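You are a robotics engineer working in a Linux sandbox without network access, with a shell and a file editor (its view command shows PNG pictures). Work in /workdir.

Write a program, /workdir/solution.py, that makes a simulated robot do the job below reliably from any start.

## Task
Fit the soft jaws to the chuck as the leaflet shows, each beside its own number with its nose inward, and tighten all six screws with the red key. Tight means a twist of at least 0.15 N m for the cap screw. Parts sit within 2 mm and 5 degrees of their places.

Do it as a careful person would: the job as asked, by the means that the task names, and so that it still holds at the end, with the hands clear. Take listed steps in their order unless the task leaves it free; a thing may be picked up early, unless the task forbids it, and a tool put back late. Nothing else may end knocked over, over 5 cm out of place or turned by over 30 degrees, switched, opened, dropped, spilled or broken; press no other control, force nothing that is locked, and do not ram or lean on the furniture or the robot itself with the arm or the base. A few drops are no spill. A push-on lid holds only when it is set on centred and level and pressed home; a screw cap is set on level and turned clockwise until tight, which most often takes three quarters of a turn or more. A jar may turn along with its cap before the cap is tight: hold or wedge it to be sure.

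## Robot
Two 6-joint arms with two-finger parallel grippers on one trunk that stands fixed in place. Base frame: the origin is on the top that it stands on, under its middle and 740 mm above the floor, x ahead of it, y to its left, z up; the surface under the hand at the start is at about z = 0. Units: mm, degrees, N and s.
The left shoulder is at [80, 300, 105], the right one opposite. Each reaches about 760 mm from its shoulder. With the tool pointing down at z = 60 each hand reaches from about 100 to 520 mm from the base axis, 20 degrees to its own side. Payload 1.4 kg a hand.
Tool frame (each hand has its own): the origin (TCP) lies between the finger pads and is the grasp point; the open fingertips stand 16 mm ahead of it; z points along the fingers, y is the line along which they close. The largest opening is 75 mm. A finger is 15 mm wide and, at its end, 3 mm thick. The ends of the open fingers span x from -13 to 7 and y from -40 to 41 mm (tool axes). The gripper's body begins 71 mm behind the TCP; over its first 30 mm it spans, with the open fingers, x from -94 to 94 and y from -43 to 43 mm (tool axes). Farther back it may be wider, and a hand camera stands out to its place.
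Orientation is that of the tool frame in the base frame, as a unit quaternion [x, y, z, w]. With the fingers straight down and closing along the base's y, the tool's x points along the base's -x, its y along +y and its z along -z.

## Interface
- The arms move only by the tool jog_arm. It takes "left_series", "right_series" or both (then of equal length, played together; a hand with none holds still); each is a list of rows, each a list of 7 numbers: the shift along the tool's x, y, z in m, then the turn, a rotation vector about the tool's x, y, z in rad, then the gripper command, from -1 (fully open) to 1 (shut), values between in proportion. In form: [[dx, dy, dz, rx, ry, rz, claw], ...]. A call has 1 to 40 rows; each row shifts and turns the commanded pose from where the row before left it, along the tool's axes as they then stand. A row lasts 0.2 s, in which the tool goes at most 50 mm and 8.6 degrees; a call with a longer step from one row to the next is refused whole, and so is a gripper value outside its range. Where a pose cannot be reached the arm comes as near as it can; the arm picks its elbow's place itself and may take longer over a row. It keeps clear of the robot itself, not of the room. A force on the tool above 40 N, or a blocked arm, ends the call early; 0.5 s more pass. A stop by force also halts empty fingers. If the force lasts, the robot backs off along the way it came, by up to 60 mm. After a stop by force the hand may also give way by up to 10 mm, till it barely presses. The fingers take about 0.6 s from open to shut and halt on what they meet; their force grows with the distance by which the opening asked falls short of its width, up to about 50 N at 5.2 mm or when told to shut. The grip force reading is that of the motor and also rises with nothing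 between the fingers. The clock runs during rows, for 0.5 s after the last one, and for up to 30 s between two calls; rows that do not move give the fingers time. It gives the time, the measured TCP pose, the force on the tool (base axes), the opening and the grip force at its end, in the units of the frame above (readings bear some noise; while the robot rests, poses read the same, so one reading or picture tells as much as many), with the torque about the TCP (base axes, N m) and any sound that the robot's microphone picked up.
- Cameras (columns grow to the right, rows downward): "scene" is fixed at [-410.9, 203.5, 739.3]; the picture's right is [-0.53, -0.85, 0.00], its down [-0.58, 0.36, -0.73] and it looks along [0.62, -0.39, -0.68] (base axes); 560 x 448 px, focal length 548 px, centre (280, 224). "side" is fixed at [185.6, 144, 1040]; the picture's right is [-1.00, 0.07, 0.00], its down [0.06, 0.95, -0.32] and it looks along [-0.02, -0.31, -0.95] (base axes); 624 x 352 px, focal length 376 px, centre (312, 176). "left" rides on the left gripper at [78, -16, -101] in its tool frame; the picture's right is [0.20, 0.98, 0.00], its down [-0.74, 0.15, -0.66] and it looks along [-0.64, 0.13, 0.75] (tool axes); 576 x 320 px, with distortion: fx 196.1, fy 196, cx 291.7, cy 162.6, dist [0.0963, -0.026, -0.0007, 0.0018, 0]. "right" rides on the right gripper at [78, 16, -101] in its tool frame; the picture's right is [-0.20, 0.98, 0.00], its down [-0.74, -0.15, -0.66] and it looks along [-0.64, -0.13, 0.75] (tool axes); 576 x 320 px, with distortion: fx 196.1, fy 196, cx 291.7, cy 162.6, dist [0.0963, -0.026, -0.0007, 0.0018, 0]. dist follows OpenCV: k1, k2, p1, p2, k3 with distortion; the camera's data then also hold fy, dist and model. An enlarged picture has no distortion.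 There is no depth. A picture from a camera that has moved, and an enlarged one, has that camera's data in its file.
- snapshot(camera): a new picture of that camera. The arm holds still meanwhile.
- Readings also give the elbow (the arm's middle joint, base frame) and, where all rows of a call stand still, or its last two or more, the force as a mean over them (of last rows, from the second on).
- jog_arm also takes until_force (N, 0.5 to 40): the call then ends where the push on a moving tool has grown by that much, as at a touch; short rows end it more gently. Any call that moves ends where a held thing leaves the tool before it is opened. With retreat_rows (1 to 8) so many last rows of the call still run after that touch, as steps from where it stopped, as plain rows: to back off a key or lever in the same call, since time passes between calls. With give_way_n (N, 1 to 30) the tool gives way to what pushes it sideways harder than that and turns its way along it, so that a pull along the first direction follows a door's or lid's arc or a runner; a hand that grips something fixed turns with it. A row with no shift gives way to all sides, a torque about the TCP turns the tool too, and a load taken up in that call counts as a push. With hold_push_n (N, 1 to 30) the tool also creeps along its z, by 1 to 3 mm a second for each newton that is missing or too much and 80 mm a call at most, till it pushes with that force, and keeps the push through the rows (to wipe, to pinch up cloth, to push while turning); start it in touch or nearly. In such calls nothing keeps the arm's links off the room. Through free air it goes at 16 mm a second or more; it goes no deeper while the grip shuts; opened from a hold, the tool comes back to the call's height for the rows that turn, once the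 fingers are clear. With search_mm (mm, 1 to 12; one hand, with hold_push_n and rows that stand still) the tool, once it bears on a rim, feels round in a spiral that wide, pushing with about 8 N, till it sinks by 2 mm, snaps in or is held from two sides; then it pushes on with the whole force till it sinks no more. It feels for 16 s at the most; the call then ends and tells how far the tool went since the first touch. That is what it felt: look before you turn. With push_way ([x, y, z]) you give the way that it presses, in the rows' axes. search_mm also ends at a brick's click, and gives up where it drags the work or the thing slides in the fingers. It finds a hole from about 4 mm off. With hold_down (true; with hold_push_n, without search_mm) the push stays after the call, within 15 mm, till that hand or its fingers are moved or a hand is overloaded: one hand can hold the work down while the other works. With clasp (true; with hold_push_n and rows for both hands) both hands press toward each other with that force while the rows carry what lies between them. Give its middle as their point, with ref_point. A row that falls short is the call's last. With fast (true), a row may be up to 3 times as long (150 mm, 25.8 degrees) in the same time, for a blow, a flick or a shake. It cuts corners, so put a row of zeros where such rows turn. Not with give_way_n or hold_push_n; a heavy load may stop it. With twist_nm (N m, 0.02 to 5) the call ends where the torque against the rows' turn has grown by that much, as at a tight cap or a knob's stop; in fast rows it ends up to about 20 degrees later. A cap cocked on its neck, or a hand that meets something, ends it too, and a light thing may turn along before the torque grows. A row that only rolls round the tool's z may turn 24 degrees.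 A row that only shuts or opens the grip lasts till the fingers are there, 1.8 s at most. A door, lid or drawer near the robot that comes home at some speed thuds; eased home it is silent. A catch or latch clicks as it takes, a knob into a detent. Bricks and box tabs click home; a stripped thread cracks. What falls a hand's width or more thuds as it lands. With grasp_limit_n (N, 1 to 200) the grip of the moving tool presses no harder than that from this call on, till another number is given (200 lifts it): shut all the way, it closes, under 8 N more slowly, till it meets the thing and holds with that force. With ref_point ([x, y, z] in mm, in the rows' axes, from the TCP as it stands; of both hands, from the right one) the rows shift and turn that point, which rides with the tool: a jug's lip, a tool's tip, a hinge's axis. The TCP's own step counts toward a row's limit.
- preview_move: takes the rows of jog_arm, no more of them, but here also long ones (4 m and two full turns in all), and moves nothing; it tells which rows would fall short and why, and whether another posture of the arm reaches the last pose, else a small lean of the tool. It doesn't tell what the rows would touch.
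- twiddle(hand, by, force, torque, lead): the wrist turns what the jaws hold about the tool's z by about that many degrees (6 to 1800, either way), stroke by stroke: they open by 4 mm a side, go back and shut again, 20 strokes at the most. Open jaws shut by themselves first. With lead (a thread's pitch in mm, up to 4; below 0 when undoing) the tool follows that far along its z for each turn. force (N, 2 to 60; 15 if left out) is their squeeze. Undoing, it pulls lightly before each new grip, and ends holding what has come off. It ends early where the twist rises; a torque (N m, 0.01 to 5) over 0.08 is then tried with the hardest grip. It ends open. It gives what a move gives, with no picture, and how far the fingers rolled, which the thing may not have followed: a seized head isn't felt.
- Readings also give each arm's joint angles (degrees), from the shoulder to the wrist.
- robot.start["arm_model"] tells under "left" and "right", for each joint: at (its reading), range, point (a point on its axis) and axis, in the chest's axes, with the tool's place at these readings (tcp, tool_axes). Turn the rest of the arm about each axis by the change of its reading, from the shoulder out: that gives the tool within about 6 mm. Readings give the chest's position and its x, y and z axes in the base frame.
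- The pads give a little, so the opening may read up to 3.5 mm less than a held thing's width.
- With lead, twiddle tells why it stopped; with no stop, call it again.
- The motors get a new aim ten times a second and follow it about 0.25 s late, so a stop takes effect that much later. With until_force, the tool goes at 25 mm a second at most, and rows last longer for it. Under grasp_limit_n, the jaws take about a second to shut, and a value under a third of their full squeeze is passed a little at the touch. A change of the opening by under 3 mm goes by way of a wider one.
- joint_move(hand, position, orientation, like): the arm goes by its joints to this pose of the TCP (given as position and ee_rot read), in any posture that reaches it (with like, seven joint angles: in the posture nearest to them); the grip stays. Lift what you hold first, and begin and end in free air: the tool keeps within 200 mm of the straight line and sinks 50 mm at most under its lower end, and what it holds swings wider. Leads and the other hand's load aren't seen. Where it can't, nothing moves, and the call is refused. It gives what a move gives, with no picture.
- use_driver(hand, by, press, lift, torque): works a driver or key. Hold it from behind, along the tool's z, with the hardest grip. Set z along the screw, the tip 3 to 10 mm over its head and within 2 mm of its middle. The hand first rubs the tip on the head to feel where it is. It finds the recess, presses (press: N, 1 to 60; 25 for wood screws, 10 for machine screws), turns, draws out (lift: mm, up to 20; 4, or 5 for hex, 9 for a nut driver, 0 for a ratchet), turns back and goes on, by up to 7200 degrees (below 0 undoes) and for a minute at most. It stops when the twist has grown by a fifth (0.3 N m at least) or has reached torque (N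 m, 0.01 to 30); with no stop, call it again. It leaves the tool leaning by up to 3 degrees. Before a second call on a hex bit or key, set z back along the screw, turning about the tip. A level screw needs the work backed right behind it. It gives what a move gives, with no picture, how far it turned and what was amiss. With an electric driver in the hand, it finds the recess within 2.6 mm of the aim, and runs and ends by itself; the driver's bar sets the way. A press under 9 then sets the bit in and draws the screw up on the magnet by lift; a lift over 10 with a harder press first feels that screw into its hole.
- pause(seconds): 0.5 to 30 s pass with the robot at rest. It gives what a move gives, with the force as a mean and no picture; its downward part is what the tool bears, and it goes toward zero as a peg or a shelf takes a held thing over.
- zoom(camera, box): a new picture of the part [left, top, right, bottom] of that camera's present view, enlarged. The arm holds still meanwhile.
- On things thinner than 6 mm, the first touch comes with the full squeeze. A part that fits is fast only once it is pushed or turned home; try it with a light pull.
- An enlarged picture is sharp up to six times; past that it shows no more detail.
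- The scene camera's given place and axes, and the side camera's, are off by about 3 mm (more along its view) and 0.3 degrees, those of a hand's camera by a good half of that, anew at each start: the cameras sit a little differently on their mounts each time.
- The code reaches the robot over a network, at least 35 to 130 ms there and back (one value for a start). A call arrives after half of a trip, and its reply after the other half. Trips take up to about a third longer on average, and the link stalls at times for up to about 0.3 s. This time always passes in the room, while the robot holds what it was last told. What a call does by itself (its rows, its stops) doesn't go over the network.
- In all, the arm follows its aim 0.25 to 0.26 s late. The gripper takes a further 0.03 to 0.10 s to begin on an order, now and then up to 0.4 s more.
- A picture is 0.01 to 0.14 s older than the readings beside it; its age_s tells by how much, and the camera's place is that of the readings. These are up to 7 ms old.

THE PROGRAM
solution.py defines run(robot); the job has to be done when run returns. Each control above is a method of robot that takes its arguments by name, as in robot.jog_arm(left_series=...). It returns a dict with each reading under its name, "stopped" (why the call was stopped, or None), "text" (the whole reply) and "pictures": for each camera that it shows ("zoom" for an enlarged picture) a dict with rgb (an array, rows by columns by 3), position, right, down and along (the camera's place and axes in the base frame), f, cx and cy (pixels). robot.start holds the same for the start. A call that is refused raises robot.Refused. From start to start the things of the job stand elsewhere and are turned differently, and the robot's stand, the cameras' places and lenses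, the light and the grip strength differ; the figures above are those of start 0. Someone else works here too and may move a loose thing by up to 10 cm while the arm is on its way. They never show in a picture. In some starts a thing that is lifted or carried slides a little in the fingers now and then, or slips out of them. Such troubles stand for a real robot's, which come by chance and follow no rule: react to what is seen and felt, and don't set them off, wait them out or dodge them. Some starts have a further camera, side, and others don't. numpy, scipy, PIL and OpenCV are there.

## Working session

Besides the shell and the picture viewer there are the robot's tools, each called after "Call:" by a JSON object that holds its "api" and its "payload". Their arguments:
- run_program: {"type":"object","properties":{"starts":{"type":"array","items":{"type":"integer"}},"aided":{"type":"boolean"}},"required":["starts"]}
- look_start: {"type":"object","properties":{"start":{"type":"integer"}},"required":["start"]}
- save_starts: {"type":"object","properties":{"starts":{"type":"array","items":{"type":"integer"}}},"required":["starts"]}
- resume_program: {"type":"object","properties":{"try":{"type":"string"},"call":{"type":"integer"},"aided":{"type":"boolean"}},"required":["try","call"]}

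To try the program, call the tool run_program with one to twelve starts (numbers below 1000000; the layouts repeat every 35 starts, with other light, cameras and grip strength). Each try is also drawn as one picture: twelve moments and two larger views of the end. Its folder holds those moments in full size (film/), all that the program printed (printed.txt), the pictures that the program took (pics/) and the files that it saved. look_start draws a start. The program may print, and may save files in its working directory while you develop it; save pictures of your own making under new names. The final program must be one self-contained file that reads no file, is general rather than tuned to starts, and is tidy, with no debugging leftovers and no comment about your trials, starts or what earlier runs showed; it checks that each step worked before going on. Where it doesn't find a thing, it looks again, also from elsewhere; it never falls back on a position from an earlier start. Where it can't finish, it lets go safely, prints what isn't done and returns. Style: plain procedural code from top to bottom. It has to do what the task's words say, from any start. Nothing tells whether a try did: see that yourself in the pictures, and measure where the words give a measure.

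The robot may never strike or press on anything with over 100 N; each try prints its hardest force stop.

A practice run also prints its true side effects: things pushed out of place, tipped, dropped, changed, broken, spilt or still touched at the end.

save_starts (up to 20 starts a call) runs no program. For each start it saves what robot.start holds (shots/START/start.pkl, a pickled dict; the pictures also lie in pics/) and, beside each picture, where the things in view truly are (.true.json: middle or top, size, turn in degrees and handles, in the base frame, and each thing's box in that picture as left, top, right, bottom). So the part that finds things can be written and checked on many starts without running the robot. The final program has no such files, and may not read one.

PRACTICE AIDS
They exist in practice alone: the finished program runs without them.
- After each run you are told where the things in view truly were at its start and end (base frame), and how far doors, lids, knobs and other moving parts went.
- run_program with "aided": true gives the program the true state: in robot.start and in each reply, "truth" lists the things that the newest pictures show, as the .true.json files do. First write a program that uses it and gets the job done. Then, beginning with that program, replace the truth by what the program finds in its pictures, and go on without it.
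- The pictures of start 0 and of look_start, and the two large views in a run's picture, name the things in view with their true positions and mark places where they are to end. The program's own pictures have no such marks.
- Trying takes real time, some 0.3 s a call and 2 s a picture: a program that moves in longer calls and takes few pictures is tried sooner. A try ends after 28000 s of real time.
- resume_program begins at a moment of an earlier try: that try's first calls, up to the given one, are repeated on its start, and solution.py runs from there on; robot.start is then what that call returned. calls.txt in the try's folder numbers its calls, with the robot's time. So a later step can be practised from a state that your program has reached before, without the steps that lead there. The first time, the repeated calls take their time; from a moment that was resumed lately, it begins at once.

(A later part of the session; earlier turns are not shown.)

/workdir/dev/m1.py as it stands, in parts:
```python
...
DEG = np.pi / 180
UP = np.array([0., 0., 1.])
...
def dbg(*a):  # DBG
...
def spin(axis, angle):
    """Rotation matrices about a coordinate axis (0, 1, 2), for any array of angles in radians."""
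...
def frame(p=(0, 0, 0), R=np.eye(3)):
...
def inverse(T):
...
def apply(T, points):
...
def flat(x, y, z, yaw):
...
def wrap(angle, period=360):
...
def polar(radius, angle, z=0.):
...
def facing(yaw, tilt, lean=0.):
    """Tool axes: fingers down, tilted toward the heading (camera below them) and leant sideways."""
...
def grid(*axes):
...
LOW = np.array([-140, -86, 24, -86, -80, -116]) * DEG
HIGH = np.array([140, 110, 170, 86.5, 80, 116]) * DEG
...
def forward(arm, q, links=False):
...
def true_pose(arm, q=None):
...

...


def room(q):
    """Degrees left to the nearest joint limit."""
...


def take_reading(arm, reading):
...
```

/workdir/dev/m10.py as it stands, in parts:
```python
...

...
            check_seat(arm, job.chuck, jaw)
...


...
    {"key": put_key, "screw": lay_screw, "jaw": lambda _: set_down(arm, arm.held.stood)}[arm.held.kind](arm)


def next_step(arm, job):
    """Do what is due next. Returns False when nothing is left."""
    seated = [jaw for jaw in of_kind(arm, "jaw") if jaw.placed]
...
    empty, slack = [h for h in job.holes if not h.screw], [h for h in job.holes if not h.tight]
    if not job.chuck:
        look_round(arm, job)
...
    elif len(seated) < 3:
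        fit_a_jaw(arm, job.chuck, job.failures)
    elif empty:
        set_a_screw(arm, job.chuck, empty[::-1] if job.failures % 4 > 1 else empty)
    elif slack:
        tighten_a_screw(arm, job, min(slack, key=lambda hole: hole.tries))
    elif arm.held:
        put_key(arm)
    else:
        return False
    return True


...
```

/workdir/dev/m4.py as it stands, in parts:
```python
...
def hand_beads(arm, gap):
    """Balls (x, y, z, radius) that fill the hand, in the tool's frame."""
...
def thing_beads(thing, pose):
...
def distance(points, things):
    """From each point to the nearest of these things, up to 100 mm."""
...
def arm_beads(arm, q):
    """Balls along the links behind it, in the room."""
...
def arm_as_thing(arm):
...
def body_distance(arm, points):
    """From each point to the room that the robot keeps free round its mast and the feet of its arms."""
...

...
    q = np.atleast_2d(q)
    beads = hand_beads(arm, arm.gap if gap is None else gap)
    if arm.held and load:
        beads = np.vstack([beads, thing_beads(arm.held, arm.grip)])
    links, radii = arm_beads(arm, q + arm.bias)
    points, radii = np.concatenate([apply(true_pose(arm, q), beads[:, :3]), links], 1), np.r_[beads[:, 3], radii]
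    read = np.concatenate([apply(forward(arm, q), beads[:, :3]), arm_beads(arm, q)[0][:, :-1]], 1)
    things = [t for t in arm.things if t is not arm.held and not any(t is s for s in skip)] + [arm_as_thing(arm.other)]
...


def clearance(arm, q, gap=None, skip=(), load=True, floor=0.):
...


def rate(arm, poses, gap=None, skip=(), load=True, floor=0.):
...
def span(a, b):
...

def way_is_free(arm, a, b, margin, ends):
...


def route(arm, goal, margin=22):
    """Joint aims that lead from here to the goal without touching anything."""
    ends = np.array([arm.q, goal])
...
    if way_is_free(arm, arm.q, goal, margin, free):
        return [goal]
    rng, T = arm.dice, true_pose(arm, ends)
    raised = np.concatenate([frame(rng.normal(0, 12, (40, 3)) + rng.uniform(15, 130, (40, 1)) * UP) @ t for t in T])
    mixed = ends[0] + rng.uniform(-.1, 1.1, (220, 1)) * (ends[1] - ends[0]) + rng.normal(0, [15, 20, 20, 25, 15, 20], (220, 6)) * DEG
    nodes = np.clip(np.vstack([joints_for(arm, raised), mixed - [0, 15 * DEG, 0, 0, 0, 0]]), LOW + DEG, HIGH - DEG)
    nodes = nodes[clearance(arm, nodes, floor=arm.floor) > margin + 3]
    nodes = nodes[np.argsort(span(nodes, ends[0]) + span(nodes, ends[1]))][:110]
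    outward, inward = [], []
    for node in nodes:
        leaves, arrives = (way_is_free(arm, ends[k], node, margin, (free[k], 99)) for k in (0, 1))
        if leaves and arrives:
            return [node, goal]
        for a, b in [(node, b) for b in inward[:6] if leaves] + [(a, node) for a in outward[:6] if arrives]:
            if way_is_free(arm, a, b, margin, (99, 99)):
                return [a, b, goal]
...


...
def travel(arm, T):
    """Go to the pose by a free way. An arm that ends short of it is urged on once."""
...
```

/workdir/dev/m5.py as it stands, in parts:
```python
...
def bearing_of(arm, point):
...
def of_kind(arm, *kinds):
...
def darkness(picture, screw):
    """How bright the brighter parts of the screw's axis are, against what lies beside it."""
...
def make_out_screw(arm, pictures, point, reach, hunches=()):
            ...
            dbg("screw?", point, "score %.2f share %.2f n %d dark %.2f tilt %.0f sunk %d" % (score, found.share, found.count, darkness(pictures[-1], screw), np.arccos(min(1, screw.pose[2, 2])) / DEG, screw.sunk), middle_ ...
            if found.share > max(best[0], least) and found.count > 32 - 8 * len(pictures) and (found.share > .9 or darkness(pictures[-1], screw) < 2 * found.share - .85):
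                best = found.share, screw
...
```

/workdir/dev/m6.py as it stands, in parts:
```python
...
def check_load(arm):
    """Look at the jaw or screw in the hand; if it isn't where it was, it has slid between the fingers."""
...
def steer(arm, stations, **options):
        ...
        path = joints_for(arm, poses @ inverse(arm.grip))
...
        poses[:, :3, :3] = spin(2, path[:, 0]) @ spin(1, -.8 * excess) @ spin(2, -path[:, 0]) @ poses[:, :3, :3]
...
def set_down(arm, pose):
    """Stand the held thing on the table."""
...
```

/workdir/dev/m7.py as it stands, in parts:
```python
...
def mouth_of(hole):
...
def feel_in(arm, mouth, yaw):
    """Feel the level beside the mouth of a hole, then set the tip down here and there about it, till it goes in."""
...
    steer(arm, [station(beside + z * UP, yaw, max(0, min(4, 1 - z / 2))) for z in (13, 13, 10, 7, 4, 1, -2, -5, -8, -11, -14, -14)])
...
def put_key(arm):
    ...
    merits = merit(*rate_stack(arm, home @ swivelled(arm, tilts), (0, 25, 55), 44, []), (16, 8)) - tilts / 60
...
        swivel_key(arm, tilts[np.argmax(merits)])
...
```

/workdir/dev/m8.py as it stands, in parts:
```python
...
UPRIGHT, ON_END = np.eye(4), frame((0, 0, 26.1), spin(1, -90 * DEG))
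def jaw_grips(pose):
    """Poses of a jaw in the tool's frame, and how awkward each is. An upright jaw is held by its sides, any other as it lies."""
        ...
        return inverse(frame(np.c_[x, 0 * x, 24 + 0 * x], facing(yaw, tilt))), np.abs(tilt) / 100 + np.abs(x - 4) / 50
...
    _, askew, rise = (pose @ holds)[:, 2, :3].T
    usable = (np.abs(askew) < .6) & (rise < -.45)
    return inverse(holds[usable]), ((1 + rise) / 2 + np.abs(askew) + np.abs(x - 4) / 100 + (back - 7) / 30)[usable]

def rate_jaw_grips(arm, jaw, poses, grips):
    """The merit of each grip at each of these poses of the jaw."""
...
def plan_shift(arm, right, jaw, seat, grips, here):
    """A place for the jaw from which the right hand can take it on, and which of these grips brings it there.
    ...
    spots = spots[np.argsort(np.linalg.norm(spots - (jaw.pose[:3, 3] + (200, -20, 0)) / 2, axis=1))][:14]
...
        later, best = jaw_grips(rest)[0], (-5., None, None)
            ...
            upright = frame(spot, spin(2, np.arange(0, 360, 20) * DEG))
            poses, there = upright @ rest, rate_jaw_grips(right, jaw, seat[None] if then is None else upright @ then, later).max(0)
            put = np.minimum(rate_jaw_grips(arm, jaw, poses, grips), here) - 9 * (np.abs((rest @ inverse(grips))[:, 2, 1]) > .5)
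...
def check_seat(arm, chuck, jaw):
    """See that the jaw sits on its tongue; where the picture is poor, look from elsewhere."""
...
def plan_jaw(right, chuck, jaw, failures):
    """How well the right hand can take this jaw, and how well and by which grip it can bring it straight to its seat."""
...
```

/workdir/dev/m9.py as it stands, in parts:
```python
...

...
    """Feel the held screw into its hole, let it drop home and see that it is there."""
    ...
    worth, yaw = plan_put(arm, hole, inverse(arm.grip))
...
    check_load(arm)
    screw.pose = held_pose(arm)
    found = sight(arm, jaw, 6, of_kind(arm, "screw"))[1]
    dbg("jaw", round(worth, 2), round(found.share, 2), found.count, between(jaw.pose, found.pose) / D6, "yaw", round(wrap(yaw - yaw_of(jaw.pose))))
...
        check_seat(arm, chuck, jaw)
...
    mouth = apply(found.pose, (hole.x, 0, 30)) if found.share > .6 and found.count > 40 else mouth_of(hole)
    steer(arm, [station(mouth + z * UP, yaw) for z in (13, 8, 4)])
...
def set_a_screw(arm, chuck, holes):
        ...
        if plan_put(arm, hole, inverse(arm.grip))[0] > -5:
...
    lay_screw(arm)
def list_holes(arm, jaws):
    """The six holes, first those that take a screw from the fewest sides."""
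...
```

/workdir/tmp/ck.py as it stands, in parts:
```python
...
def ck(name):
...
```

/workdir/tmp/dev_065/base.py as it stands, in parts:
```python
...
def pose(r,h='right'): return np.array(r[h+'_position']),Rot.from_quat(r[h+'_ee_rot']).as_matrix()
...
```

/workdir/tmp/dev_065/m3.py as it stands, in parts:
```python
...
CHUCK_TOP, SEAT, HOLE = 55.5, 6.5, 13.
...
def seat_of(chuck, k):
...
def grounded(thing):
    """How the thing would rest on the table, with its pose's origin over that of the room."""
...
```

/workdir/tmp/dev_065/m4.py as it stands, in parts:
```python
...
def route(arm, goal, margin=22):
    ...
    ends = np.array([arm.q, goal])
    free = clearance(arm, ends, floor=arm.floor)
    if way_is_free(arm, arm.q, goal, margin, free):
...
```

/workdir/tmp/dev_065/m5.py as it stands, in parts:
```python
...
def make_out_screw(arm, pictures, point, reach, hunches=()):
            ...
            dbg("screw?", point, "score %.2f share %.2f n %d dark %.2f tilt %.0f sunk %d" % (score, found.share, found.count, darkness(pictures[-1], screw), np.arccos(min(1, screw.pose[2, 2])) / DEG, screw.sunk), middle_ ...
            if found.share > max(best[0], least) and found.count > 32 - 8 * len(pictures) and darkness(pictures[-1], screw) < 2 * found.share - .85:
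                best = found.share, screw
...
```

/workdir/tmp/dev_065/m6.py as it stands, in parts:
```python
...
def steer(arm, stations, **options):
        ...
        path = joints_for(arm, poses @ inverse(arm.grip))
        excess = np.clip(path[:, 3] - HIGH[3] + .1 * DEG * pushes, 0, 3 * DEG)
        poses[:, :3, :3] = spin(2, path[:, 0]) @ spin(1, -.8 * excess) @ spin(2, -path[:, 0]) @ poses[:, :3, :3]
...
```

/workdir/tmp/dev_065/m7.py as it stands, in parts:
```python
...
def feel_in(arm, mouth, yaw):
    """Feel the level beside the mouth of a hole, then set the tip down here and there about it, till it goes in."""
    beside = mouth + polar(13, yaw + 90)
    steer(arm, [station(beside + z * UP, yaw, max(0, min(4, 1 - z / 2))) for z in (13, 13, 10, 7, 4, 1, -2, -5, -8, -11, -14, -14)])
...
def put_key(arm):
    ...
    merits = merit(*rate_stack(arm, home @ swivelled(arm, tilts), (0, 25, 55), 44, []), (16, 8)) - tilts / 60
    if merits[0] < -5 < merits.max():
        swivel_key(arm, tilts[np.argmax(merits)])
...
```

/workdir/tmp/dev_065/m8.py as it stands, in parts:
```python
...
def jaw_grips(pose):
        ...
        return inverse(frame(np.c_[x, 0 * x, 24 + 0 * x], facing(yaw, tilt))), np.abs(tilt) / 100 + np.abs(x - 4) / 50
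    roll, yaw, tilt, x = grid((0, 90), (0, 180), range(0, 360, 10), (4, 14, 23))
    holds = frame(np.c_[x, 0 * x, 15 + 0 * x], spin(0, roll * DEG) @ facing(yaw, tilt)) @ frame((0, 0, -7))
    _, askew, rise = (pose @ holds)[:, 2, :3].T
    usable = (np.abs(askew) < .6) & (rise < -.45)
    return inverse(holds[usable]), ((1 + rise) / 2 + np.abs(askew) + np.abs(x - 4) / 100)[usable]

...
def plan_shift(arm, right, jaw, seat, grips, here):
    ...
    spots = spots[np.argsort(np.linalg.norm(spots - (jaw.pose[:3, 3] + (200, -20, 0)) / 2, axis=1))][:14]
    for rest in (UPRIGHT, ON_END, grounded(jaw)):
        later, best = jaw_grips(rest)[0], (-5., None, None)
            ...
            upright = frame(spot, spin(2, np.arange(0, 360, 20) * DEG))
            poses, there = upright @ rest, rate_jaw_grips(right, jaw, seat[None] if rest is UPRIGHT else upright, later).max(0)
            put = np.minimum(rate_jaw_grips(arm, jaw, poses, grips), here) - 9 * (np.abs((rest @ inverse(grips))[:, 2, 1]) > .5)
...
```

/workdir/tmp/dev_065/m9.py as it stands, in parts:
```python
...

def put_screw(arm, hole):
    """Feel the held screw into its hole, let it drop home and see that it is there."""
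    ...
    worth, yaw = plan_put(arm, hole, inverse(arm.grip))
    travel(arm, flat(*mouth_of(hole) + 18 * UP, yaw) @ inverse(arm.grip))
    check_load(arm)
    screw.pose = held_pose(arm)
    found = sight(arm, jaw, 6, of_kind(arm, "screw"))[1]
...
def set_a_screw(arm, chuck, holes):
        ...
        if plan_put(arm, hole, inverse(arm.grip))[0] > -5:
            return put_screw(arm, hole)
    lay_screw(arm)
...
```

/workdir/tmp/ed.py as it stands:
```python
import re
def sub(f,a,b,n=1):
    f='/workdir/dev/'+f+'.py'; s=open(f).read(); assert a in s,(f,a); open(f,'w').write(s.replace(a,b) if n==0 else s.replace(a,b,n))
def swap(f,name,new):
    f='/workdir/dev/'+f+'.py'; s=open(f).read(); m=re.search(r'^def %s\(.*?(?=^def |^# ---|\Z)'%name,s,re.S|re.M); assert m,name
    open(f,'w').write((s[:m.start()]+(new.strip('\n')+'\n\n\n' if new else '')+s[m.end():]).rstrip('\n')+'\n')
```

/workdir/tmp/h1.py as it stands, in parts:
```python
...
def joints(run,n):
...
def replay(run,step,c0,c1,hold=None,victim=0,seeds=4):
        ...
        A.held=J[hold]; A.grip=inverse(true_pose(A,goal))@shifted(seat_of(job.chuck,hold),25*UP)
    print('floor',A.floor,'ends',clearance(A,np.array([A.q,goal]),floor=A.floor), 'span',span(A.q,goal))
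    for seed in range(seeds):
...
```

```bash
cd /workdir/tmp; cat > p30.py <<'E'
from ed import *
swap('m4','clearance','''
def clearances(arm, q, gap=None, skip=(), load=True, floor=0.):
    """Room in mm between the arm at each of these joint readings and each thing known. The robot judges its own body by the readings."""
    q = np.atleast_2d(q)
    beads = hand_beads(arm, arm.gap if gap is None else gap)
    if arm.held and load:
        beads = np.vstack([beads, thing_beads(arm.held, arm.grip)])
    links, radii = arm_beads(arm, q + arm.bias)
    points, radii = np.concatenate([apply(true_pose(arm, q), beads[:, :3]), links], 1), np.r_[beads[:, 3], radii]
    read = np.concatenate([apply(forward(arm, q), beads[:, :3]), arm_beads(arm, q)[0][:, :-1]], 1)
    things = [t for t in arm.things if t is not arm.held and not any(t is s for s in skip)] + [arm_as_thing(arm.other)]
    free = [(reach - radii).min(1) for reach in [distance(points, [t]) for t in things] + [points[..., 2] - floor]]
    return np.stack(free + [(body_distance(arm, read) - radii[:-1]).min(1)] + [span(q, blocked) - 4 for blocked in arm.blocked], -1)


def clearance(arm, q, gap=None, skip=(), load=True, floor=0.):
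    return clearances(arm, q, gap, skip, load, floor).min(-1)
''')
swap('m4','way_is_free','''
def way_is_free(arm, a, b, margin, ends):
    """Near its ends a way may pass each thing as closely as they do, and just beside them any thing nearly so."""
    length, need = span(a, b), margin
    s = np.linspace(0, 1, int(length / 4) + 3)[1:-1, None]
    for gone, free in zip((s * length, (1 - s) * length), ends):
        need = np.minimum(need, np.minimum(free + .2 * gone, max(np.min(free), 5) + gone) - 2)
    return (clearances(arm, a + s * (b - a), floor=arm.floor) >= need).all()
''')
sub('m4','    free = clearance(arm, ends, floor=arm.floor)','    free = clearances(arm, ends, floor=arm.floor)')
sub('m1','''def room(q):
    """Degrees left to the nearest joint limit. The wrist of a stretched arm isn't bent down all the way."""
    return np.minimum(np.minimum(q - LOW, HIGH - q).min(-1), 54 * DEG + .6 * q[..., 2] - q[..., 3]) / DEG
''','''def bend_left(q):
    """How much farther the wrist bends down; on a stretched arm it isn't bent all the way."""
    return np.minimum(HIGH[3], 54 * DEG + .6 * q[..., 2]) - q[..., 3]


def room(q):
    """Degrees left to the nearest joint limit."""
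    return np.minimum(np.minimum(q - LOW, HIGH - q).min(-1), bend_left(q)) / DEG
''')
sub('m6','excess = np.clip(path[:, 3] - HIGH[3] + .1 * DEG * pushes, 0, 3 * DEG)','excess = np.clip(.1 * DEG * pushes - bend_left(path), 0, 3 * DEG)')
sub('m7','beside = mouth + polar(13, yaw + 90)','beside = mouth - polar(13 * np.sign(wrap(bearing_of(arm, mouth) - yaw)), yaw + 90)')
sub('m7','    if merits[0] < -5 < merits.max():','    if merits[0] < merits.max() - .45:')
sub('m5','and darkness(pictures[-1], screw) < 2 * found.share - .85:','and (found.share > .9 or darkness(pictures[-1], screw) < 2 * found.share - .85):')
sub('m8','''    roll, yaw, tilt, x = grid((0, 90), (0, 180), range(0, 360, 10), (4, 14, 23))
    holds = frame(np.c_[x, 0 * x, 15 + 0 * x], spin(0, roll * DEG) @ facing(yaw, tilt)) @ frame((0, 0, -7))
''','''    roll, yaw, tilt, x, back = grid((0, 90), (0, 180), range(0, 360, 10), (4, 14, 23), (7, 16) if pose[2, 3] > CHUCK_TOP else 7)
    holds = frame(np.c_[x, 0 * x, 15 + 0 * x], spin(0, roll * DEG) @ facing(yaw, tilt)) @ frame(-back[:, None] * UP)
''')
sub('m8','np.abs(x - 4) / 100)[usable]','np.abs(x - 4) / 100 + (back - 7) / 30)[usable]')
sub('m8','''    for rest in (UPRIGHT, ON_END, grounded(jaw)):''','''    for rest, then in ((UPRIGHT, None), (ON_END, UPRIGHT), (grounded(jaw), ON_END)):''')
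sub('m8','seat[None] if rest is UPRIGHT else upright, later)','seat[None] if then is None else upright @ then, later)')
sub('m9','''def put_screw(arm, hole):''','''def put_screw(arm, chuck, hole):''')
sub('m9','return put_screw(arm, hole)','return put_screw(arm, chuck, hole)')
sub('m9','''    travel(arm, flat(*mouth_of(hole) + 18 * UP, yaw) @ inverse(arm.grip))
    check_load(arm)
''','''    above = flat(*mouth_of(hole) + 18 * UP, yaw) @ inverse(arm.grip)
    travel(arm, above)
    check_load(arm)
''')
sub('m9','''    mouth = apply(found.pose, (hole.x, 0, 30)) if''','''    if found.share < .45:
        check_seat(arm, chuck, jaw)
        travel(arm, above)
    mouth = apply(found.pose, (hole.x, 0, 30)) if''')
sub('m10','''    seated = [jaw for jaw in of_kind(arm, "jaw") if jaw.placed]
    if len(seated) == 3 and not job.holes:
        for jaw in seated:
            check_seat(arm, job.chuck, jaw)
        job.holes = list_holes(arm, seated)
''','''    seated = [jaw for jaw in of_kind(arm, "jaw") if jaw.placed]
    update_holes(arm, job, seated)
''')
sub('m10','''    elif len(seated) < 3:
''','''    elif len(seated) < 3 and arm.held and arm.held.kind != "jaw":
        put_away(arm)
    elif len(seated) < 3:
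''')
sub('m10','''def next_step(arm, job):''','''def update_holes(arm, job, seated):
    """Forget the holes of a jaw that is off its seat. Once all jaws sit, look at them again and list their holes."""
    kept = [hole for hole in job.holes if any(hole.jaw is jaw for jaw in seated)]
    arm.things[:] = [t for t in arm.things if t.kind != "screw" or not t.placed or any(t is hole.screw for hole in kept)]
    job.holes = kept
    if len(seated) == 3 and len(kept) < 6:
        fresh = [jaw for jaw in seated if not any(hole.jaw is jaw for hole in kept)]
        for jaw in fresh:
            check_seat(arm, job.chuck, jaw)
        job.holes += list_holes(arm, fresh)


def put_away(arm):
    {"key": put_key, "screw": lay_screw, "jaw": lambda _: set_down(arm, arm.held.stood)}[arm.held.kind](arm)


def next_step(arm, job):''')
sub('m10','''                {"key": put_key, "screw": lay_screw, "jaw": lambda _: set_down(arm, arm.held.stood)}[arm.held.kind](arm)
            return park''','''                put_away(arm)
            return park''')
E
python p30.py && python h1.py | grep -v "^ *\[" ; grep -n "def bearing_of" -A3 ../dev/*.py; grep -n "def make_screw" -A4 ../dev/*.py; cat x20.py
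```

```text
floor 60.0 ends [-11.79  20.02] span 93.03458678722647
3 16 [64. 64. 64. 64. 62. 49. 33. 24. 24. 27. 31. 39. 42. 34. 24. 20.] 87 90
2 15 [64. 64. 58. 42. 35. 31. 35. 37. 44. 44. 38. 32. 26. 20. 20.] 87 90
3 18 [64. 64. 64. 64. 64. 64. 54. 38. 29. 28. 29. 32. 37. 42. 42. 31. 23. 20.] 87 90
3 17 [64. 64. 60. 49. 44. 44. 50. 63. 64. 41. 27. 26. 26. 39. 42. 27. 20.] 87 90
floor 60.0 ends [15.91  0.72] span 45.556006176303484
3 9 [22. 34. 32. 28. 46. 64. 64. 64. 64.] 2 84
../dev/m5.py:83:def bearing_of(arm, point):
../dev/m5.py-84-    return np.arctan2(point[1] - arm.base[1], point[0] - arm.base[0]) / DEG
../dev/m5.py-85-
../dev/m5.py-86-
../dev/m3.py:74:def make_screw(pose, sunk=0.):
../dev/m3.py-75-    return Bag(kind="screw", pose=pose, sunk=sunk, placed=False, tries=0, berth=-4 * (pose[2, 2] < .5),
../dev/m3.py-76-               outline=partial(screw_outline, sunk), solids=[post(4, 0, SHANK), post(6.5, SHANK, SCREW)])
../dev/m3.py-77-
../dev/m3.py-78-
def fix(A,job):
    A.daring=A.other.daring=0
    for t in A.things:
        if t.kind=='jaw': t.outline=make_jaw(t.number,t.pose).outline
        if t.kind=='key': t.astray=False
def seated(A,job): return sum(j.placed for j in of_kind(A,'jaw'))==3
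def one_screw(A,job):
    fix(A,job)
    for h in job.holes[1:]: h.tight=True
CASES={'053_start91/s3':dict(until=seated,prep=fix,most_bad=8),'053_start54/s3':dict(until=seated,prep=fix,most_bad=8),
       '053_start57/s1':dict(until=seated,prep=fix,most_bad=5),'053_start57/s3':dict(until=seated,prep=fix,most_bad=5),'053_start70/s3':dict(until=lambda A,job:all(h.screw for h in job.holes),prep=fix,most_bad=5),
       '053_start81/s9':dict(until=lambda A,job:all(h.screw for h in job.holes),prep=fix,most_bad=5),'053_start64/s9':dict(prep=one_screw,most_bad=4)}
def case(robot):
    def miss(name):
        r=Un(open('/workdir/runs/'+name+'.pkl','rb')).load()[1][0].reading
        return np.linalg.norm(np.array(r['right_position'])-robot.start['right_position'])
    name=min(CASES,key=miss); print(name,miss(name)); return dict(resume=name,**CASES[name])
```

```bash
cd /workdir/tmp; cat > h4.py <<'E'
from h1 import *
import m8,m1,time
for m in (m8,): m.dbg=lambda *a: print(*a)
def chain(name,number,n=5):
    A,job=ck(name); A.daring=0
    jaw=[j for j in of_kind(A,'jaw') if j.number==number][0]; seat=seat_of(job.chuck,number)
    for k in range(n):
        t=time.time(); p=plan_jaw(A,job.chuck,jaw,0)
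        if p.direct>-5: print('direct'); return
        grips, awkward = jaw_grips(jaw.pose)
        here = rate_jaw_grips(A, jaw, jaw.pose[None], grips)[0] - awkward
        if here.max()<-5: print('out of reach'); return
        jaw.pose,_=plan_shift(A,A,jaw,seat,grips[here>-5],here[here>-5]); print('%.1f s'%(time.time()-t))
chain('065_start39/s5',0); chain('065_start39/s5',2); chain('065_start61/s22',0); chain('065_start51/s4',0);chain('065_start51/s16',0)
E
python h4.py 2>&1 | cut -c1-150
cat > h5.py <<'E'
from h1 import *
import m4,time
for run in ('065_start45','065_start49','065_start42'):
    s=open('/workdir/runs/%s/trace.txt'%run).read(); d=open('/workdir/runs/%s/dbg.txt'%run).read()
    steps=[(int(a),int(b)) for a,b in re.findall(r'== step (\d+) call (\d+)',d)]
    calls=[(int(a),int(b)) for a,b in re.findall(r"^#(\d+) jog_arm \{'right_series': (\d+)",s,re.M)]
    margins=[]; _r=m4.route
    def r(arm,goal,margin=22): margins.append(margin); return _r(arm,goal,margin)
    m4.route=r; out=[]; t=time.time()
    for (k,c0),(k1,c1) in list(zip(steps,steps[1:]))[:9]:
        A,job=ck('%s/s%d'%(run,k))
        first=[(a,b) for a,b in zip(calls,calls[1:]) if c0<b[0]<=c1 and b[1]>=7][:2]
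        for a,b in first:
            take_reading(A,joints(run,b[0])); goal=A.q.copy(); take_reading(A,joints(run,a[0])); margins.clear()
            try: n=len(r(A,goal))
            except Trouble: n=-1
            out.append((b[0],n,margins[-1]))
    m4.route=_r; print(run,out,time.time()-t)
E
python h5.py
```

```text
jaw merits 0 2.0 -9.0
shift right -5.0 None
shift right -5.0 None
shift right 3.5161936591701166 (array([208., -40.,  13.]), array([ 0.,  1., -0.]), np.float64(153.78084390501644))
1.4 s
jaw merits 0 2.0 -9.0
shift right -5.0 None
shift right 3.0140074226312183 (array([164. , -80. ,  26.1]), array([1., 0., 0.]), np.float64(100.0))
2.6 s
jaw merits 0 2.0 -9.0
shift right 3.392949756903233 (array([208., -40.,   0.]), array([0., 0., 1.]), np.float64(140.0))
0.7 s
jaw merits 0 1.98 1.66
direct
jaw merits 2 1.15 -9.0
shift right -5.0 None
shift right -5.0 None
shift right 3.1451473312924536 (array([208.,  40.,  13.]), array([-0.,  1., -0.]), np.float64(174.48349809163696))
1.1 s
jaw merits 2 2.0 -9.0
shift right -5.0 None
shift right 3.074242129279253 (array([208. ,  40. ,  26.1]), array([1., 0., 0.]), np.float64(100.0))
0.7 s
jaw merits 2 2.0 -9.0
shift right 2.7884215523058486 (array([208.,  40.,   0.]), array([0., 0., 1.]), np.float64(160.0))
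3.5 s
jaw merits 2 2.0 1.83
direct
jaw merits 0 0.85 -9.0
shift right -5.0 None
shift right -5.0 None
shift right 2.8534018694998013 (array([164., 160.,  13.]), array([ 0., -1., -0.]), np.float64(-178.94969567679632))
2.1 s
jaw merits 0 1.97 -9.0
shift right -5.0 None
shift right 3.487489927557646 (array([164. , 160. ,  26.1]), array([1., 0., 0.]), np.float64(59.99999999999999))
1.8 s
jaw merits 0 1.99 -9.0
shift right 3.219181379175007 (array([164., 120.,   0.]), array([0., 0., 1.]), np.float64(180.0))
0.4 s
jaw merits 0 2.0 1.75
direct
jaw merits 0 0.83 -9.0
shift right -5.0 None
shift right 2.4541347702429666 (array([208. ,  40. ,  26.1]), array([1., 0., 0.]), np.float64(59.99999999999999))
6.5 s
jaw merits 0 2.0 -9.0
shift right 3.2520159854624264 (array([208.,   0.,   0.]), array([0., 0., 1.]), np.float64(180.0))
0.3 s
jaw merits 0 2.0 1.67
direct
jaw merits 0 0.83 -9.0
shift right -5.0 None
shift right 2.4541347702429666 (array([252. ,  80. ,  26.1]), array([1., 0., 0.]), np.float64(40.0))
4.3 s
jaw merits 0 1.99 -9.0
shift right 3.430290779426211 (array([208.,  40.,   0.]), array([0., 0., 1.]), np.float64(160.0))
0.3 s
jaw merits 0 2.0 1.67
direct
065_start45 [(79, 1, 22), (83, 1, 22), (93, 2, 22), (101, 1, 22), (115, 2, 22), (123, 2, 22), (142, 1, 22), (146, 2, 22), (172, 2, 22), (174, 2, 22), (201, 2, 22), (207, 1, 22), (232, 2, 22), (234, 1, 22), (263, 2, 22), (265, 1, 22), (294, 1, 22), (296, 1, 22)] 0.9119994640350342
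065_start49 [(155, 1, 22), (163, 1, 22), (176, 2, 22), (184, 2, 22), (201, 2, 22), (209, 1, 22), (216, 2, 22), (224, 1, 22), (246, 1, 22), (250, 1, 22), (296, 2, 22), (298, 2, 22), (325, 2, 22), (331, 1, 22), (352, 1, 22), (358, 1, 22), (379, 2, 22), (381, 2, 22)] 0.8736371994018555
065_start42 [(165, 1, 22), (173, 1, 22), (190, 3, 22), (198, 3, 22), (214, 2, 22), (222, 1, 22), (229, 2, 22), (237, 2, 22), (262, 1, 22), (274, 1, 22), (328, 2, 22), (330, 1, 22), (355, 2, 22), (357, 2, 22), (392, 2, 22), (398, 1, 22), (428, 2, 22), (434, 1, 22)] 0.9975826740264893
```

```bash
cd /workdir/tmp; cp -r ../dev dev_066; python build.py dbg ""
```

```text
/workdir/solution.py 2391 lines
```

Call:
{"api": "run_program", "payload": {"starts": [39,63,65,66,67,69,79,86,87,93,96,111]}}

```text
start 39: the program ran to its end; ended at 2093 s after 1186 calls; force stops 0; side effects: none; picture: runs/066_start39/film.png
truly, at the start (base frame, mm): soft jaw middle [133.0, -139.0, 15.0], turned -101.0 degrees; soft jaw middle [119.0, 37.0, 15.0], turned 76.0 degrees; soft jaw middle [239.0, 41.0, 15.0], turned 52.0 degrees; cap screw middle [398.0, -318.0, 18.0], turned -177.0 degrees; cap screw middle [404.0, -410.0, 18.0], turned 57.0 degrees; cap screw middle [463.0, -470.0, 18.0], turned 3.0 degrees; cap screw middle [427.0, -255.0, 18.0], turned -76.0 degrees; cap screw middle [637.0, -247.0, 18.0], turned -20.0 degrees; chuck leaflet middle [500.0, 80.0, 133.0], turned -30.0 degrees; t-handle hex key middle [651.0, -368.0, 65.0], turned -45.0 degrees; g clamp middle [233.0, 488.0, 13.0], turned -60.0 degrees
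truly, at the end (base frame, mm): soft jaw middle [383.0, -112.0, 77.0], turned 45.0 degrees; soft jaw middle [305.0, -133.0, 77.0], turned 165.0 degrees; soft jaw middle [362.0, -190.0, 77.0], turned -75.0 degrees; g clamp middle [233.0, 488.0, 13.0], turned -60.0 degrees
Trying again: the jaw can't be gripped that way
Trying again: the screw isn't where it was seen
Done: three jaws are fitted, six screws are tight and the key is back in its holder.

start 63: the program ran to its end; ended at 2171 s after 1186 calls; force stops 0; side effects: none; picture: runs/066_start63/film.png
truly, at the start (base frame, mm): soft jaw middle [238.0, 31.0, 15.0], turned -119.0 degrees; soft jaw middle [120.0, -8.0, 15.0], turned -138.0 degrees; soft jaw middle [310.0, -21.0, 15.0], turned -170.0 degrees; cap screw middle [447.0, -353.0, 18.0], turned 134.0 degrees; cap screw middle [520.0, -357.0, 24.0], turned 45.0 degrees; cap screw middle [462.0, -459.0, 18.0], turned -85.0 degrees; cap screw middle [553.0, -239.0, 18.0], turned -6.0 degrees; cap screw middle [555.0, -322.0, 24.0], turned 45.0 degrees; cap screw middle [602.0, -377.0, 18.0], turned 49.0 degrees; g clamp middle [269.0, 453.0, 13.0], turned -60.0 degrees; chuck leaflet middle [588.0, -50.0, 133.0], turned -51.0 degrees
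truly, at the end (base frame, mm): soft jaw middle [418.0, -147.0, 77.0], turned 45.0 degrees; soft jaw middle [340.0, -168.0, 77.0], turned 165.0 degrees; soft jaw middle [397.0, -225.0, 77.0], turned -75.0 degrees; duct tape middle [-49.0, 785.0, 24.0], turned -45.0 degrees; g clamp middle [269.0, 453.0, 13.0], turned -60.0 degrees
Trying again: the key doesn't find its holder
Done: three jaws are fitted, six screws are tight and the key is back in its holder.

start 65: the program ran to its end; ended at 1896 s after 1097 calls; force stops 0; side effects: none; picture: runs/066_start65/film.png
truly, at the start (base frame, mm): soft jaw middle [182.0, -7.0, 15.0], turned 31.0 degrees; soft jaw middle [207.0, 108.0, 15.0], turned 134.0 degrees; soft jaw middle [200.0, -92.0, 15.0], turned 89.0 degrees; cap screw middle [312.0, -309.0, 18.0], turned 41.0 degrees; cap screw middle [484.0, -322.0, 24.0], turned 45.0 degrees; cap screw middle [373.0, -387.0, 18.0], turned -13.0 degrees; cap screw middle [462.0, -203.0, 18.0], turned -84.0 degrees; cap screw middle [520.0, -286.0, 24.0], turned 45.0 degrees; cap screw middle [552.0, -318.0, 24.0], turned 45.0 degrees; g clamp middle [233.0, 488.0, 13.0], turned -60.0 degrees; t-handle hex key middle [651.0, -368.0, 65.0], turned -45.0 degrees; chuck leaflet middle [472.0, 124.0, 133.0], turned -50.0 degrees
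truly, at the end (base frame, mm): soft jaw middle [383.0, -112.0, 77.0], turned 45.0 degrees; soft jaw middle [305.0, -133.0, 77.0], turned 165.0 degrees; soft jaw middle [362.0, -190.0, 77.0], turned -75.0 degrees; cap screw middle [361.0, -186.0, 76.0], turned 84.0 degrees; cap screw middle [284.0, -127.0, 76.0], turned 18.0 degrees; cap screw middle [398.0, -97.0, 76.0], turned 36.0 degrees; cap screw middle [380.0, -115.0, 76.0], turned -77.0 degrees; cap screw middle [368.0, -211.0, 76.0], turned 40.0 degrees; cap screw middle [309.0, -134.0, 76.0], turned -14.0 degrees; g clamp middle [233.0, 488.0, 13.0], turned -60.0 degrees
Trying again: the jaw isn't where it was seen
Done: three jaws are fitted, six screws are tight and the key is back in its holder.

start 66: the simulator could not run this start; take another

start 67: the program ran to its end; ended at 1930 s after 1080 calls; force stops 0; side effects: none; picture: runs/066_start67/film.png
truly, at the start (base frame, mm): soft jaw middle [121.0, -67.0, 15.0], turned -102.0 degrees; soft jaw middle [110.0, 108.0, 15.0], turned -58.0 degrees; soft jaw middle [305.0, 27.0, 15.0], turned -38.0 degrees; cap screw middle [506.0, -180.0, 18.0], turned 57.0 degrees; cap screw middle [466.0, -345.0, 18.0], turned 28.0 degrees; cap screw middle [576.0, -382.0, 18.0], turned -23.0 degrees; cap screw middle [585.0, -230.0, 18.0], turned -99.0 degrees; cap screw middle [520.0, -286.0, 24.0], turned 45.0 degrees; cap screw middle [575.0, -295.0, 18.0], turned -178.0 degrees; chuck leaflet middle [512.0, 91.0, 133.0], turned -37.0 degrees; t-handle hex key middle [651.0, -368.0, 65.0], turned -45.0 degrees; g clamp middle [233.0, 488.0, 13.0], turned -60.0 degrees
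truly, at the end (base frame, mm): soft jaw middle [383.0, -112.0, 77.0], turned 45.0 degrees; soft jaw middle [305.0, -133.0, 77.0], turned 165.0 degrees; soft jaw middle [362.0, -190.0, 77.0], turned -75.0 degrees; cap screw middle [380.0, -115.0, 76.0], turned 44.0 degrees; cap screw middle [368.0, -211.0, 76.0], turned -14.0 degrees; cap screw middle [309.0, -134.0, 76.0], turned -4.0 degrees; cap screw middle [361.0, -186.0, 76.0], turned -38.0 degrees; cap screw middle [398.0, -97.0, 76.0], turned 67.0 degrees; cap screw middle [284.0, -127.0, 76.0], turned 129.0 degrees; g clamp middle [233.0, 488.0, 13.0], turned -60.0 degrees
Done: three jaws are fitted, six screws are tight and the key is back in its holder.

start 69: the program ran to its end; ended at 2099 s after 1207 calls; force stops 0; side effects: none; picture: runs/066_start69/film.png
truly, at the start (base frame, mm): soft jaw middle [190.0, -210.0, 15.0], turned -117.0 degrees; soft jaw middle [146.0, -67.0, 15.0], turned -146.0 degrees; soft jaw middle [242.0, -26.0, 15.0], turned -18.0 degrees; cap screw middle [339.0, -444.0, 18.0], turned 128.0 degrees; cap screw middle [480.0, -455.0, 18.0], turned -166.0 degrees; cap screw middle [489.0, -509.0, 18.0], turned 52.0 degrees; cap screw middle [510.0, -333.0, 18.0], turned 46.0 degrees; cap screw middle [607.0, -325.0, 18.0], turned 125.0 degrees; cap screw middle [638.0, -414.0, 18.0], turned -24.0 degrees; g clamp middle [304.0, 417.0, 13.0], turned -60.0 degrees; chuck leaflet middle [671.0, -33.0, 133.0], turned -44.0 degrees
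truly, at the end (base frame, mm): soft jaw middle [453.0, -183.0, 77.0], turned 45.0 degrees; soft jaw middle [376.0, -203.0, 77.0], turned 165.0 degrees; soft jaw middle [433.0, -260.0, 77.0], turned -75.0 degrees; cap screw middle [469.0, -168.0, 76.0], turned -156.0 degrees; cap screw middle [432.0, -256.0, 76.0], turned 124.0 degrees; cap screw middle [450.0, -186.0, 76.0], turned 131.0 degrees; cap screw middle [438.0, -281.0, 76.0], turned 91.0 degrees; cap screw middle [380.0, -205.0, 76.0], turned 65.0 degrees; cap screw middle [355.0, -198.0, 76.0], turned -43.0 degrees; g clamp middle [304.0, 417.0, 13.0], turned -60.0 degrees
Trying again: the jaw slipped from the fingers
Trying again: the jaw isn't where it was seen
Done: three jaws are fitted, six screws are tight and the key is back in its holder.

start 79: the program ran to its end; ended at 1860 s after 1046 calls; force stops 0; side effects: none; picture: runs/066_start79/film.png
truly, at the start (base frame, mm): soft jaw middle [190.0, 123.0, 15.0], turned 0.0 degrees; soft jaw middle [79.0, 97.0, 15.0], turned 168.0 degrees; soft jaw middle [199.0, -11.0, 15.0], turned -39.0 degrees; cap screw middle [416.0, -294.0, 18.0], turned -75.0 degrees; cap screw middle [292.0, -356.0, 18.0], turned 176.0 degrees; cap screw middle [381.0, -406.0, 18.0], turned -140.0 degrees; cap screw middle [510.0, -181.0, 18.0], turned 10.0 degrees; cap screw middle [554.0, -277.0, 18.0], turned 171.0 degrees; cap screw middle [565.0, -200.0, 18.0], turned 90.0 degrees; g clamp middle [233.0, 488.0, 13.0], turned -60.0 degrees; t-handle hex key middle [651.0, -368.0, 65.0], turned -45.0 degrees; chuck leaflet middle [518.0, 62.0, 133.0], turned -46.0 degrees
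truly, at the end (base frame, mm): soft jaw middle [383.0, -112.0, 77.0], turned 45.0 degrees; soft jaw middle [305.0, -133.0, 77.0], turned 165.0 degrees; soft jaw middle [362.0, -190.0, 77.0], turned -75.0 degrees; cap screw middle [361.0, -186.0, 76.0], turned 108.0 degrees; cap screw middle [398.0, -97.0, 76.0], turned -93.0 degrees; cap screw middle [380.0, -115.0, 76.0], turned 35.0 degrees; cap screw middle [309.0, -134.0, 76.0], turned 91.0 degrees; cap screw middle [284.0, -127.0, 76.0], turned 62.0 degrees; g clamp middle [233.0, 488.0, 13.0], turned -60.0 degrees
Done: three jaws are fitted, six screws are tight and the key is back in its holder.

start 86: the program ran to its end; ended at 1931 s after 1078 calls; force stops 0; side effects: none; picture: runs/066_start86/film.png
truly, at the start (base frame, mm): soft jaw middle [163.0, -64.0, 15.0], turned 111.0 degrees; soft jaw middle [167.0, 99.0, 15.0], turned 2.0 degrees; soft jaw middle [298.0, 8.0, 15.0], turned 56.0 degrees; cap screw middle [291.0, -307.0, 18.0], turned 139.0 degrees; cap screw middle [250.0, -371.0, 18.0], turned -126.0 degrees; cap screw middle [510.0, -482.0, 18.0], turned -144.0 degrees; cap screw middle [453.0, -240.0, 18.0], turned -10.0 degrees; cap screw middle [539.0, -260.0, 18.0], turned 93.0 degrees; cap screw middle [446.0, -430.0, 18.0], turned 51.0 degrees; t-handle hex key middle [651.0, -368.0, 65.0], turned -45.0 degrees; g clamp middle [233.0, 488.0, 13.0], turned -60.0 degrees; chuck leaflet middle [603.0, 44.0, 133.0], turned -60.0 degrees
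truly, at the end (base frame, mm): soft jaw middle [383.0, -112.0, 77.0], turned 45.0 degrees; soft jaw middle [305.0, -133.0, 77.0], turned 165.0 degrees; soft jaw middle [362.0, -190.0, 77.0], turned -75.0 degrees; cap screw middle [368.0, -211.0, 76.0], turned 141.0 degrees; cap screw middle [380.0, -115.0, 76.0], turned -74.0 degrees; cap screw middle [361.0, -186.0, 76.0], turned -91.0 degrees; cap screw middle [309.0, -134.0, 76.0], turned 32.0 degrees; cap screw middle [284.0, -127.0, 76.0], turned 16.0 degrees; cap screw middle [398.0, -97.0, 76.0], turned 77.0 degrees; g clamp middle [233.0, 488.0, 13.0], turned -60.0 degrees
Trying again: the jaw isn't where it was seen
Done: three jaws are fitted, six screws are tight and the key is back in its holder.

start 87: the program ran to its end; ended at 2739 s after 1826 calls; force stops 0; side effects: none; picture: runs/066_start87/film.png
truly, at the start (base frame, mm): soft jaw middle [207.0, -78.0, 15.0], turned 132.0 degrees; soft jaw middle [285.0, 86.0, 15.0], turned 147.0 degrees; soft jaw middle [307.0, -42.0, 15.0], turned 17.0 degrees; cap screw middle [303.0, -419.0, 18.0], turned -73.0 degrees; cap screw middle [514.0, -472.0, 18.0], turned -63.0 degrees; cap screw middle [559.0, -515.0, 18.0], turned 93.0 degrees; cap screw middle [454.0, -311.0, 24.0], turned 154.0 degrees; cap screw middle [578.0, -369.0, 18.0], turned -98.0 degrees; cap screw middle [591.0, -460.0, 18.0], turned -67.0 degrees; g clamp middle [269.0, 382.0, 13.0], turned -60.0 degrees; chuck leaflet middle [597.0, -40.0, 133.0], turned -52.0 degrees
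truly, at the end (base frame, mm): soft jaw middle [418.0, -218.0, 77.0], turned 45.0 degrees; soft jaw middle [340.0, -239.0, 77.0], turned 165.0 degrees; soft jaw middle [397.0, -296.0, 77.0], turned -75.0 degrees; cap screw middle [415.0, -221.0, 76.0], turned -45.0 degrees; cap screw middle [433.0, -203.0, 76.0], turned -66.0 degrees; cap screw middle [403.0, -317.0, 76.0], turned 13.0 degrees; cap screw middle [320.0, -233.0, 76.0], turned 166.0 degrees; cap screw middle [345.0, -240.0, 76.0], turned -127.0 degrees; cap screw middle [396.0, -292.0, 76.0], turned -107.0 degrees; g clamp middle [269.0, 382.0, 13.0], turned -60.0 degrees
Trying again: the screw isn't where it was seen
Trying again: the screw isn't where it was seen
Trying again: a screw isn't found
Trying again: the screw isn't where it was seen
Trying again: the screw isn't where it was seen
Trying again: the screw isn't where it was seen
Trying again: the screw isn't where it was seen
Trying again: the screw isn't where it was seen
Trying again: a screw isn't found
Trying again: a screw isn't found
Trying again: a screw isn't found
Trying again: the screw isn't where it was seen
Done: three jaws are fitted, six screws are tight and the key is back in its holder.

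start 93: the program ran to its end; ended at 1771 s after 983 calls; force stops 0; side effects: none; picture: runs/066_start93/film.png
truly, at the start (base frame, mm): soft jaw middle [291.0, 35.0, 15.0], turned 159.0 degrees; soft jaw middle [237.0, 161.0, 15.0], turned -87.0 degrees; soft jaw middle [153.0, -60.0, 15.0], turned -61.0 degrees; cap screw middle [272.0, -351.0, 18.0], turned -60.0 degrees; cap screw middle [324.0, -368.0, 18.0], turned -139.0 degrees; cap screw middle [461.0, -455.0, 18.0], turned 79.0 degrees; cap screw middle [485.0, -212.0, 18.0], turned 11.0 degrees; cap screw middle [518.0, -311.0, 18.0], turned -107.0 degrees; cap screw middle [588.0, -285.0, 18.0], turned 101.0 degrees; g clamp middle [198.0, 453.0, 13.0], turned -60.0 degrees; t-handle hex key middle [615.0, -403.0, 65.0], turned -45.0 degrees; chuck leaflet middle [577.0, 4.0, 133.0], turned -48.0 degrees
truly, at the end (base frame, mm): soft jaw middle [347.0, -147.0, 77.0], turned 45.0 degrees; soft jaw middle [270.0, -168.0, 77.0], turned 165.0 degrees; soft jaw middle [326.0, -225.0, 77.0], turned -75.0 degrees; g clamp middle [198.0, 453.0, 13.0], turned -60.0 degrees; duct tape middle [-120.0, 785.0, 24.0], turned -45.0 degrees
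Done: three jaws are fitted, six screws are tight and the key is back in its holder.

start 96: the program ran to its end; ended at 1787 s after 1000 calls; force stops 0; side effects: none; picture: runs/066_start96/film.png
truly, at the start (base frame, mm): soft jaw middle [139.0, 32.0, 15.0], turned 162.0 degrees; soft jaw middle [204.0, 153.0, 15.0], turned 56.0 degrees; soft jaw middle [244.0, 87.0, 15.0], turned 44.0 degrees; cap screw middle [302.0, -265.0, 18.0], turned 174.0 degrees; cap screw middle [414.0, -251.0, 24.0], turned 45.0 degrees; cap screw middle [394.0, -390.0, 18.0], turned 145.0 degrees; cap screw middle [417.0, -184.0, 24.0], turned 45.0 degrees; cap screw middle [479.0, -192.0, 18.0], turned 88.0 degrees; cap screw middle [564.0, -221.0, 18.0], turned 172.0 degrees; t-handle hex key middle [580.0, -297.0, 65.0], turned -45.0 degrees; g clamp middle [163.0, 559.0, 13.0], turned -60.0 degrees; chuck leaflet middle [519.0, 123.0, 133.0], turned -50.0 degrees
truly, at the end (base frame, mm): soft jaw middle [312.0, -42.0, 77.0], turned 45.0 degrees; soft jaw middle [234.0, -62.0, 77.0], turned 165.0 degrees; soft jaw middle [291.0, -119.0, 77.0], turned -75.0 degrees; cap screw middle [327.0, -26.0, 76.0], turned -164.0 degrees; cap screw middle [290.0, -115.0, 76.0], turned 108.0 degrees; cap screw middle [309.0, -45.0, 76.0], turned -169.0 degrees; cap screw middle [239.0, -63.0, 76.0], turned 29.0 degrees; cap screw middle [214.0, -57.0, 76.0], turned 24.0 degrees; cap screw middle [297.0, -140.0, 76.0], turned -39.0 degrees; g clamp middle [163.0, 559.0, 13.0], turned -60.0 degrees
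Trying again: the screw isn't where it was seen
Done: three jaws are fitted, six screws are tight and the key is back in its holder.

start 111: the program ran to its end; ended at 1879 s after 1021 calls; force stops 0; side effects: none; picture: runs/066_start111/film.png
truly, at the start (base frame, mm): soft jaw middle [250.0, 51.0, 15.0], turned -139.0 degrees; soft jaw middle [125.0, 11.0, 15.0], turned 70.0 degrees; soft jaw middle [297.0, 6.0, 15.0], turned 25.0 degrees; cap screw middle [417.0, -325.0, 24.0], turned 45.0 degrees; cap screw middle [449.0, -357.0, 24.0], turned 45.0 degrees; cap screw middle [365.0, -411.0, 18.0], turned -127.0 degrees; cap screw middle [448.0, -118.0, 18.0], turned 123.0 degrees; cap screw middle [555.0, -243.0, 18.0], turned 139.0 degrees; cap screw middle [587.0, -219.0, 18.0], turned 70.0 degrees; g clamp middle [198.0, 453.0, 13.0], turned -60.0 degrees; t-handle hex key middle [615.0, -403.0, 65.0], turned -45.0 degrees; chuck leaflet middle [466.0, 88.0, 133.0], turned -37.0 degrees
truly, at the end (base frame, mm): soft jaw middle [347.0, -147.0, 77.0], turned 45.0 degrees; soft jaw middle [270.0, -168.0, 77.0], turned 165.0 degrees; soft jaw middle [327.0, -225.0, 77.0], turned -75.0 degrees; cap screw middle [332.0, -246.0, 76.0], turned -135.0 degrees; g clamp middle [198.0, 453.0, 13.0], turned -60.0 degrees; duct tape middle [-120.0, 785.0, 24.0], turned -45.0 degrees
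Done: three jaws are fitted, six screws are tight and the key is back in its holder.
```

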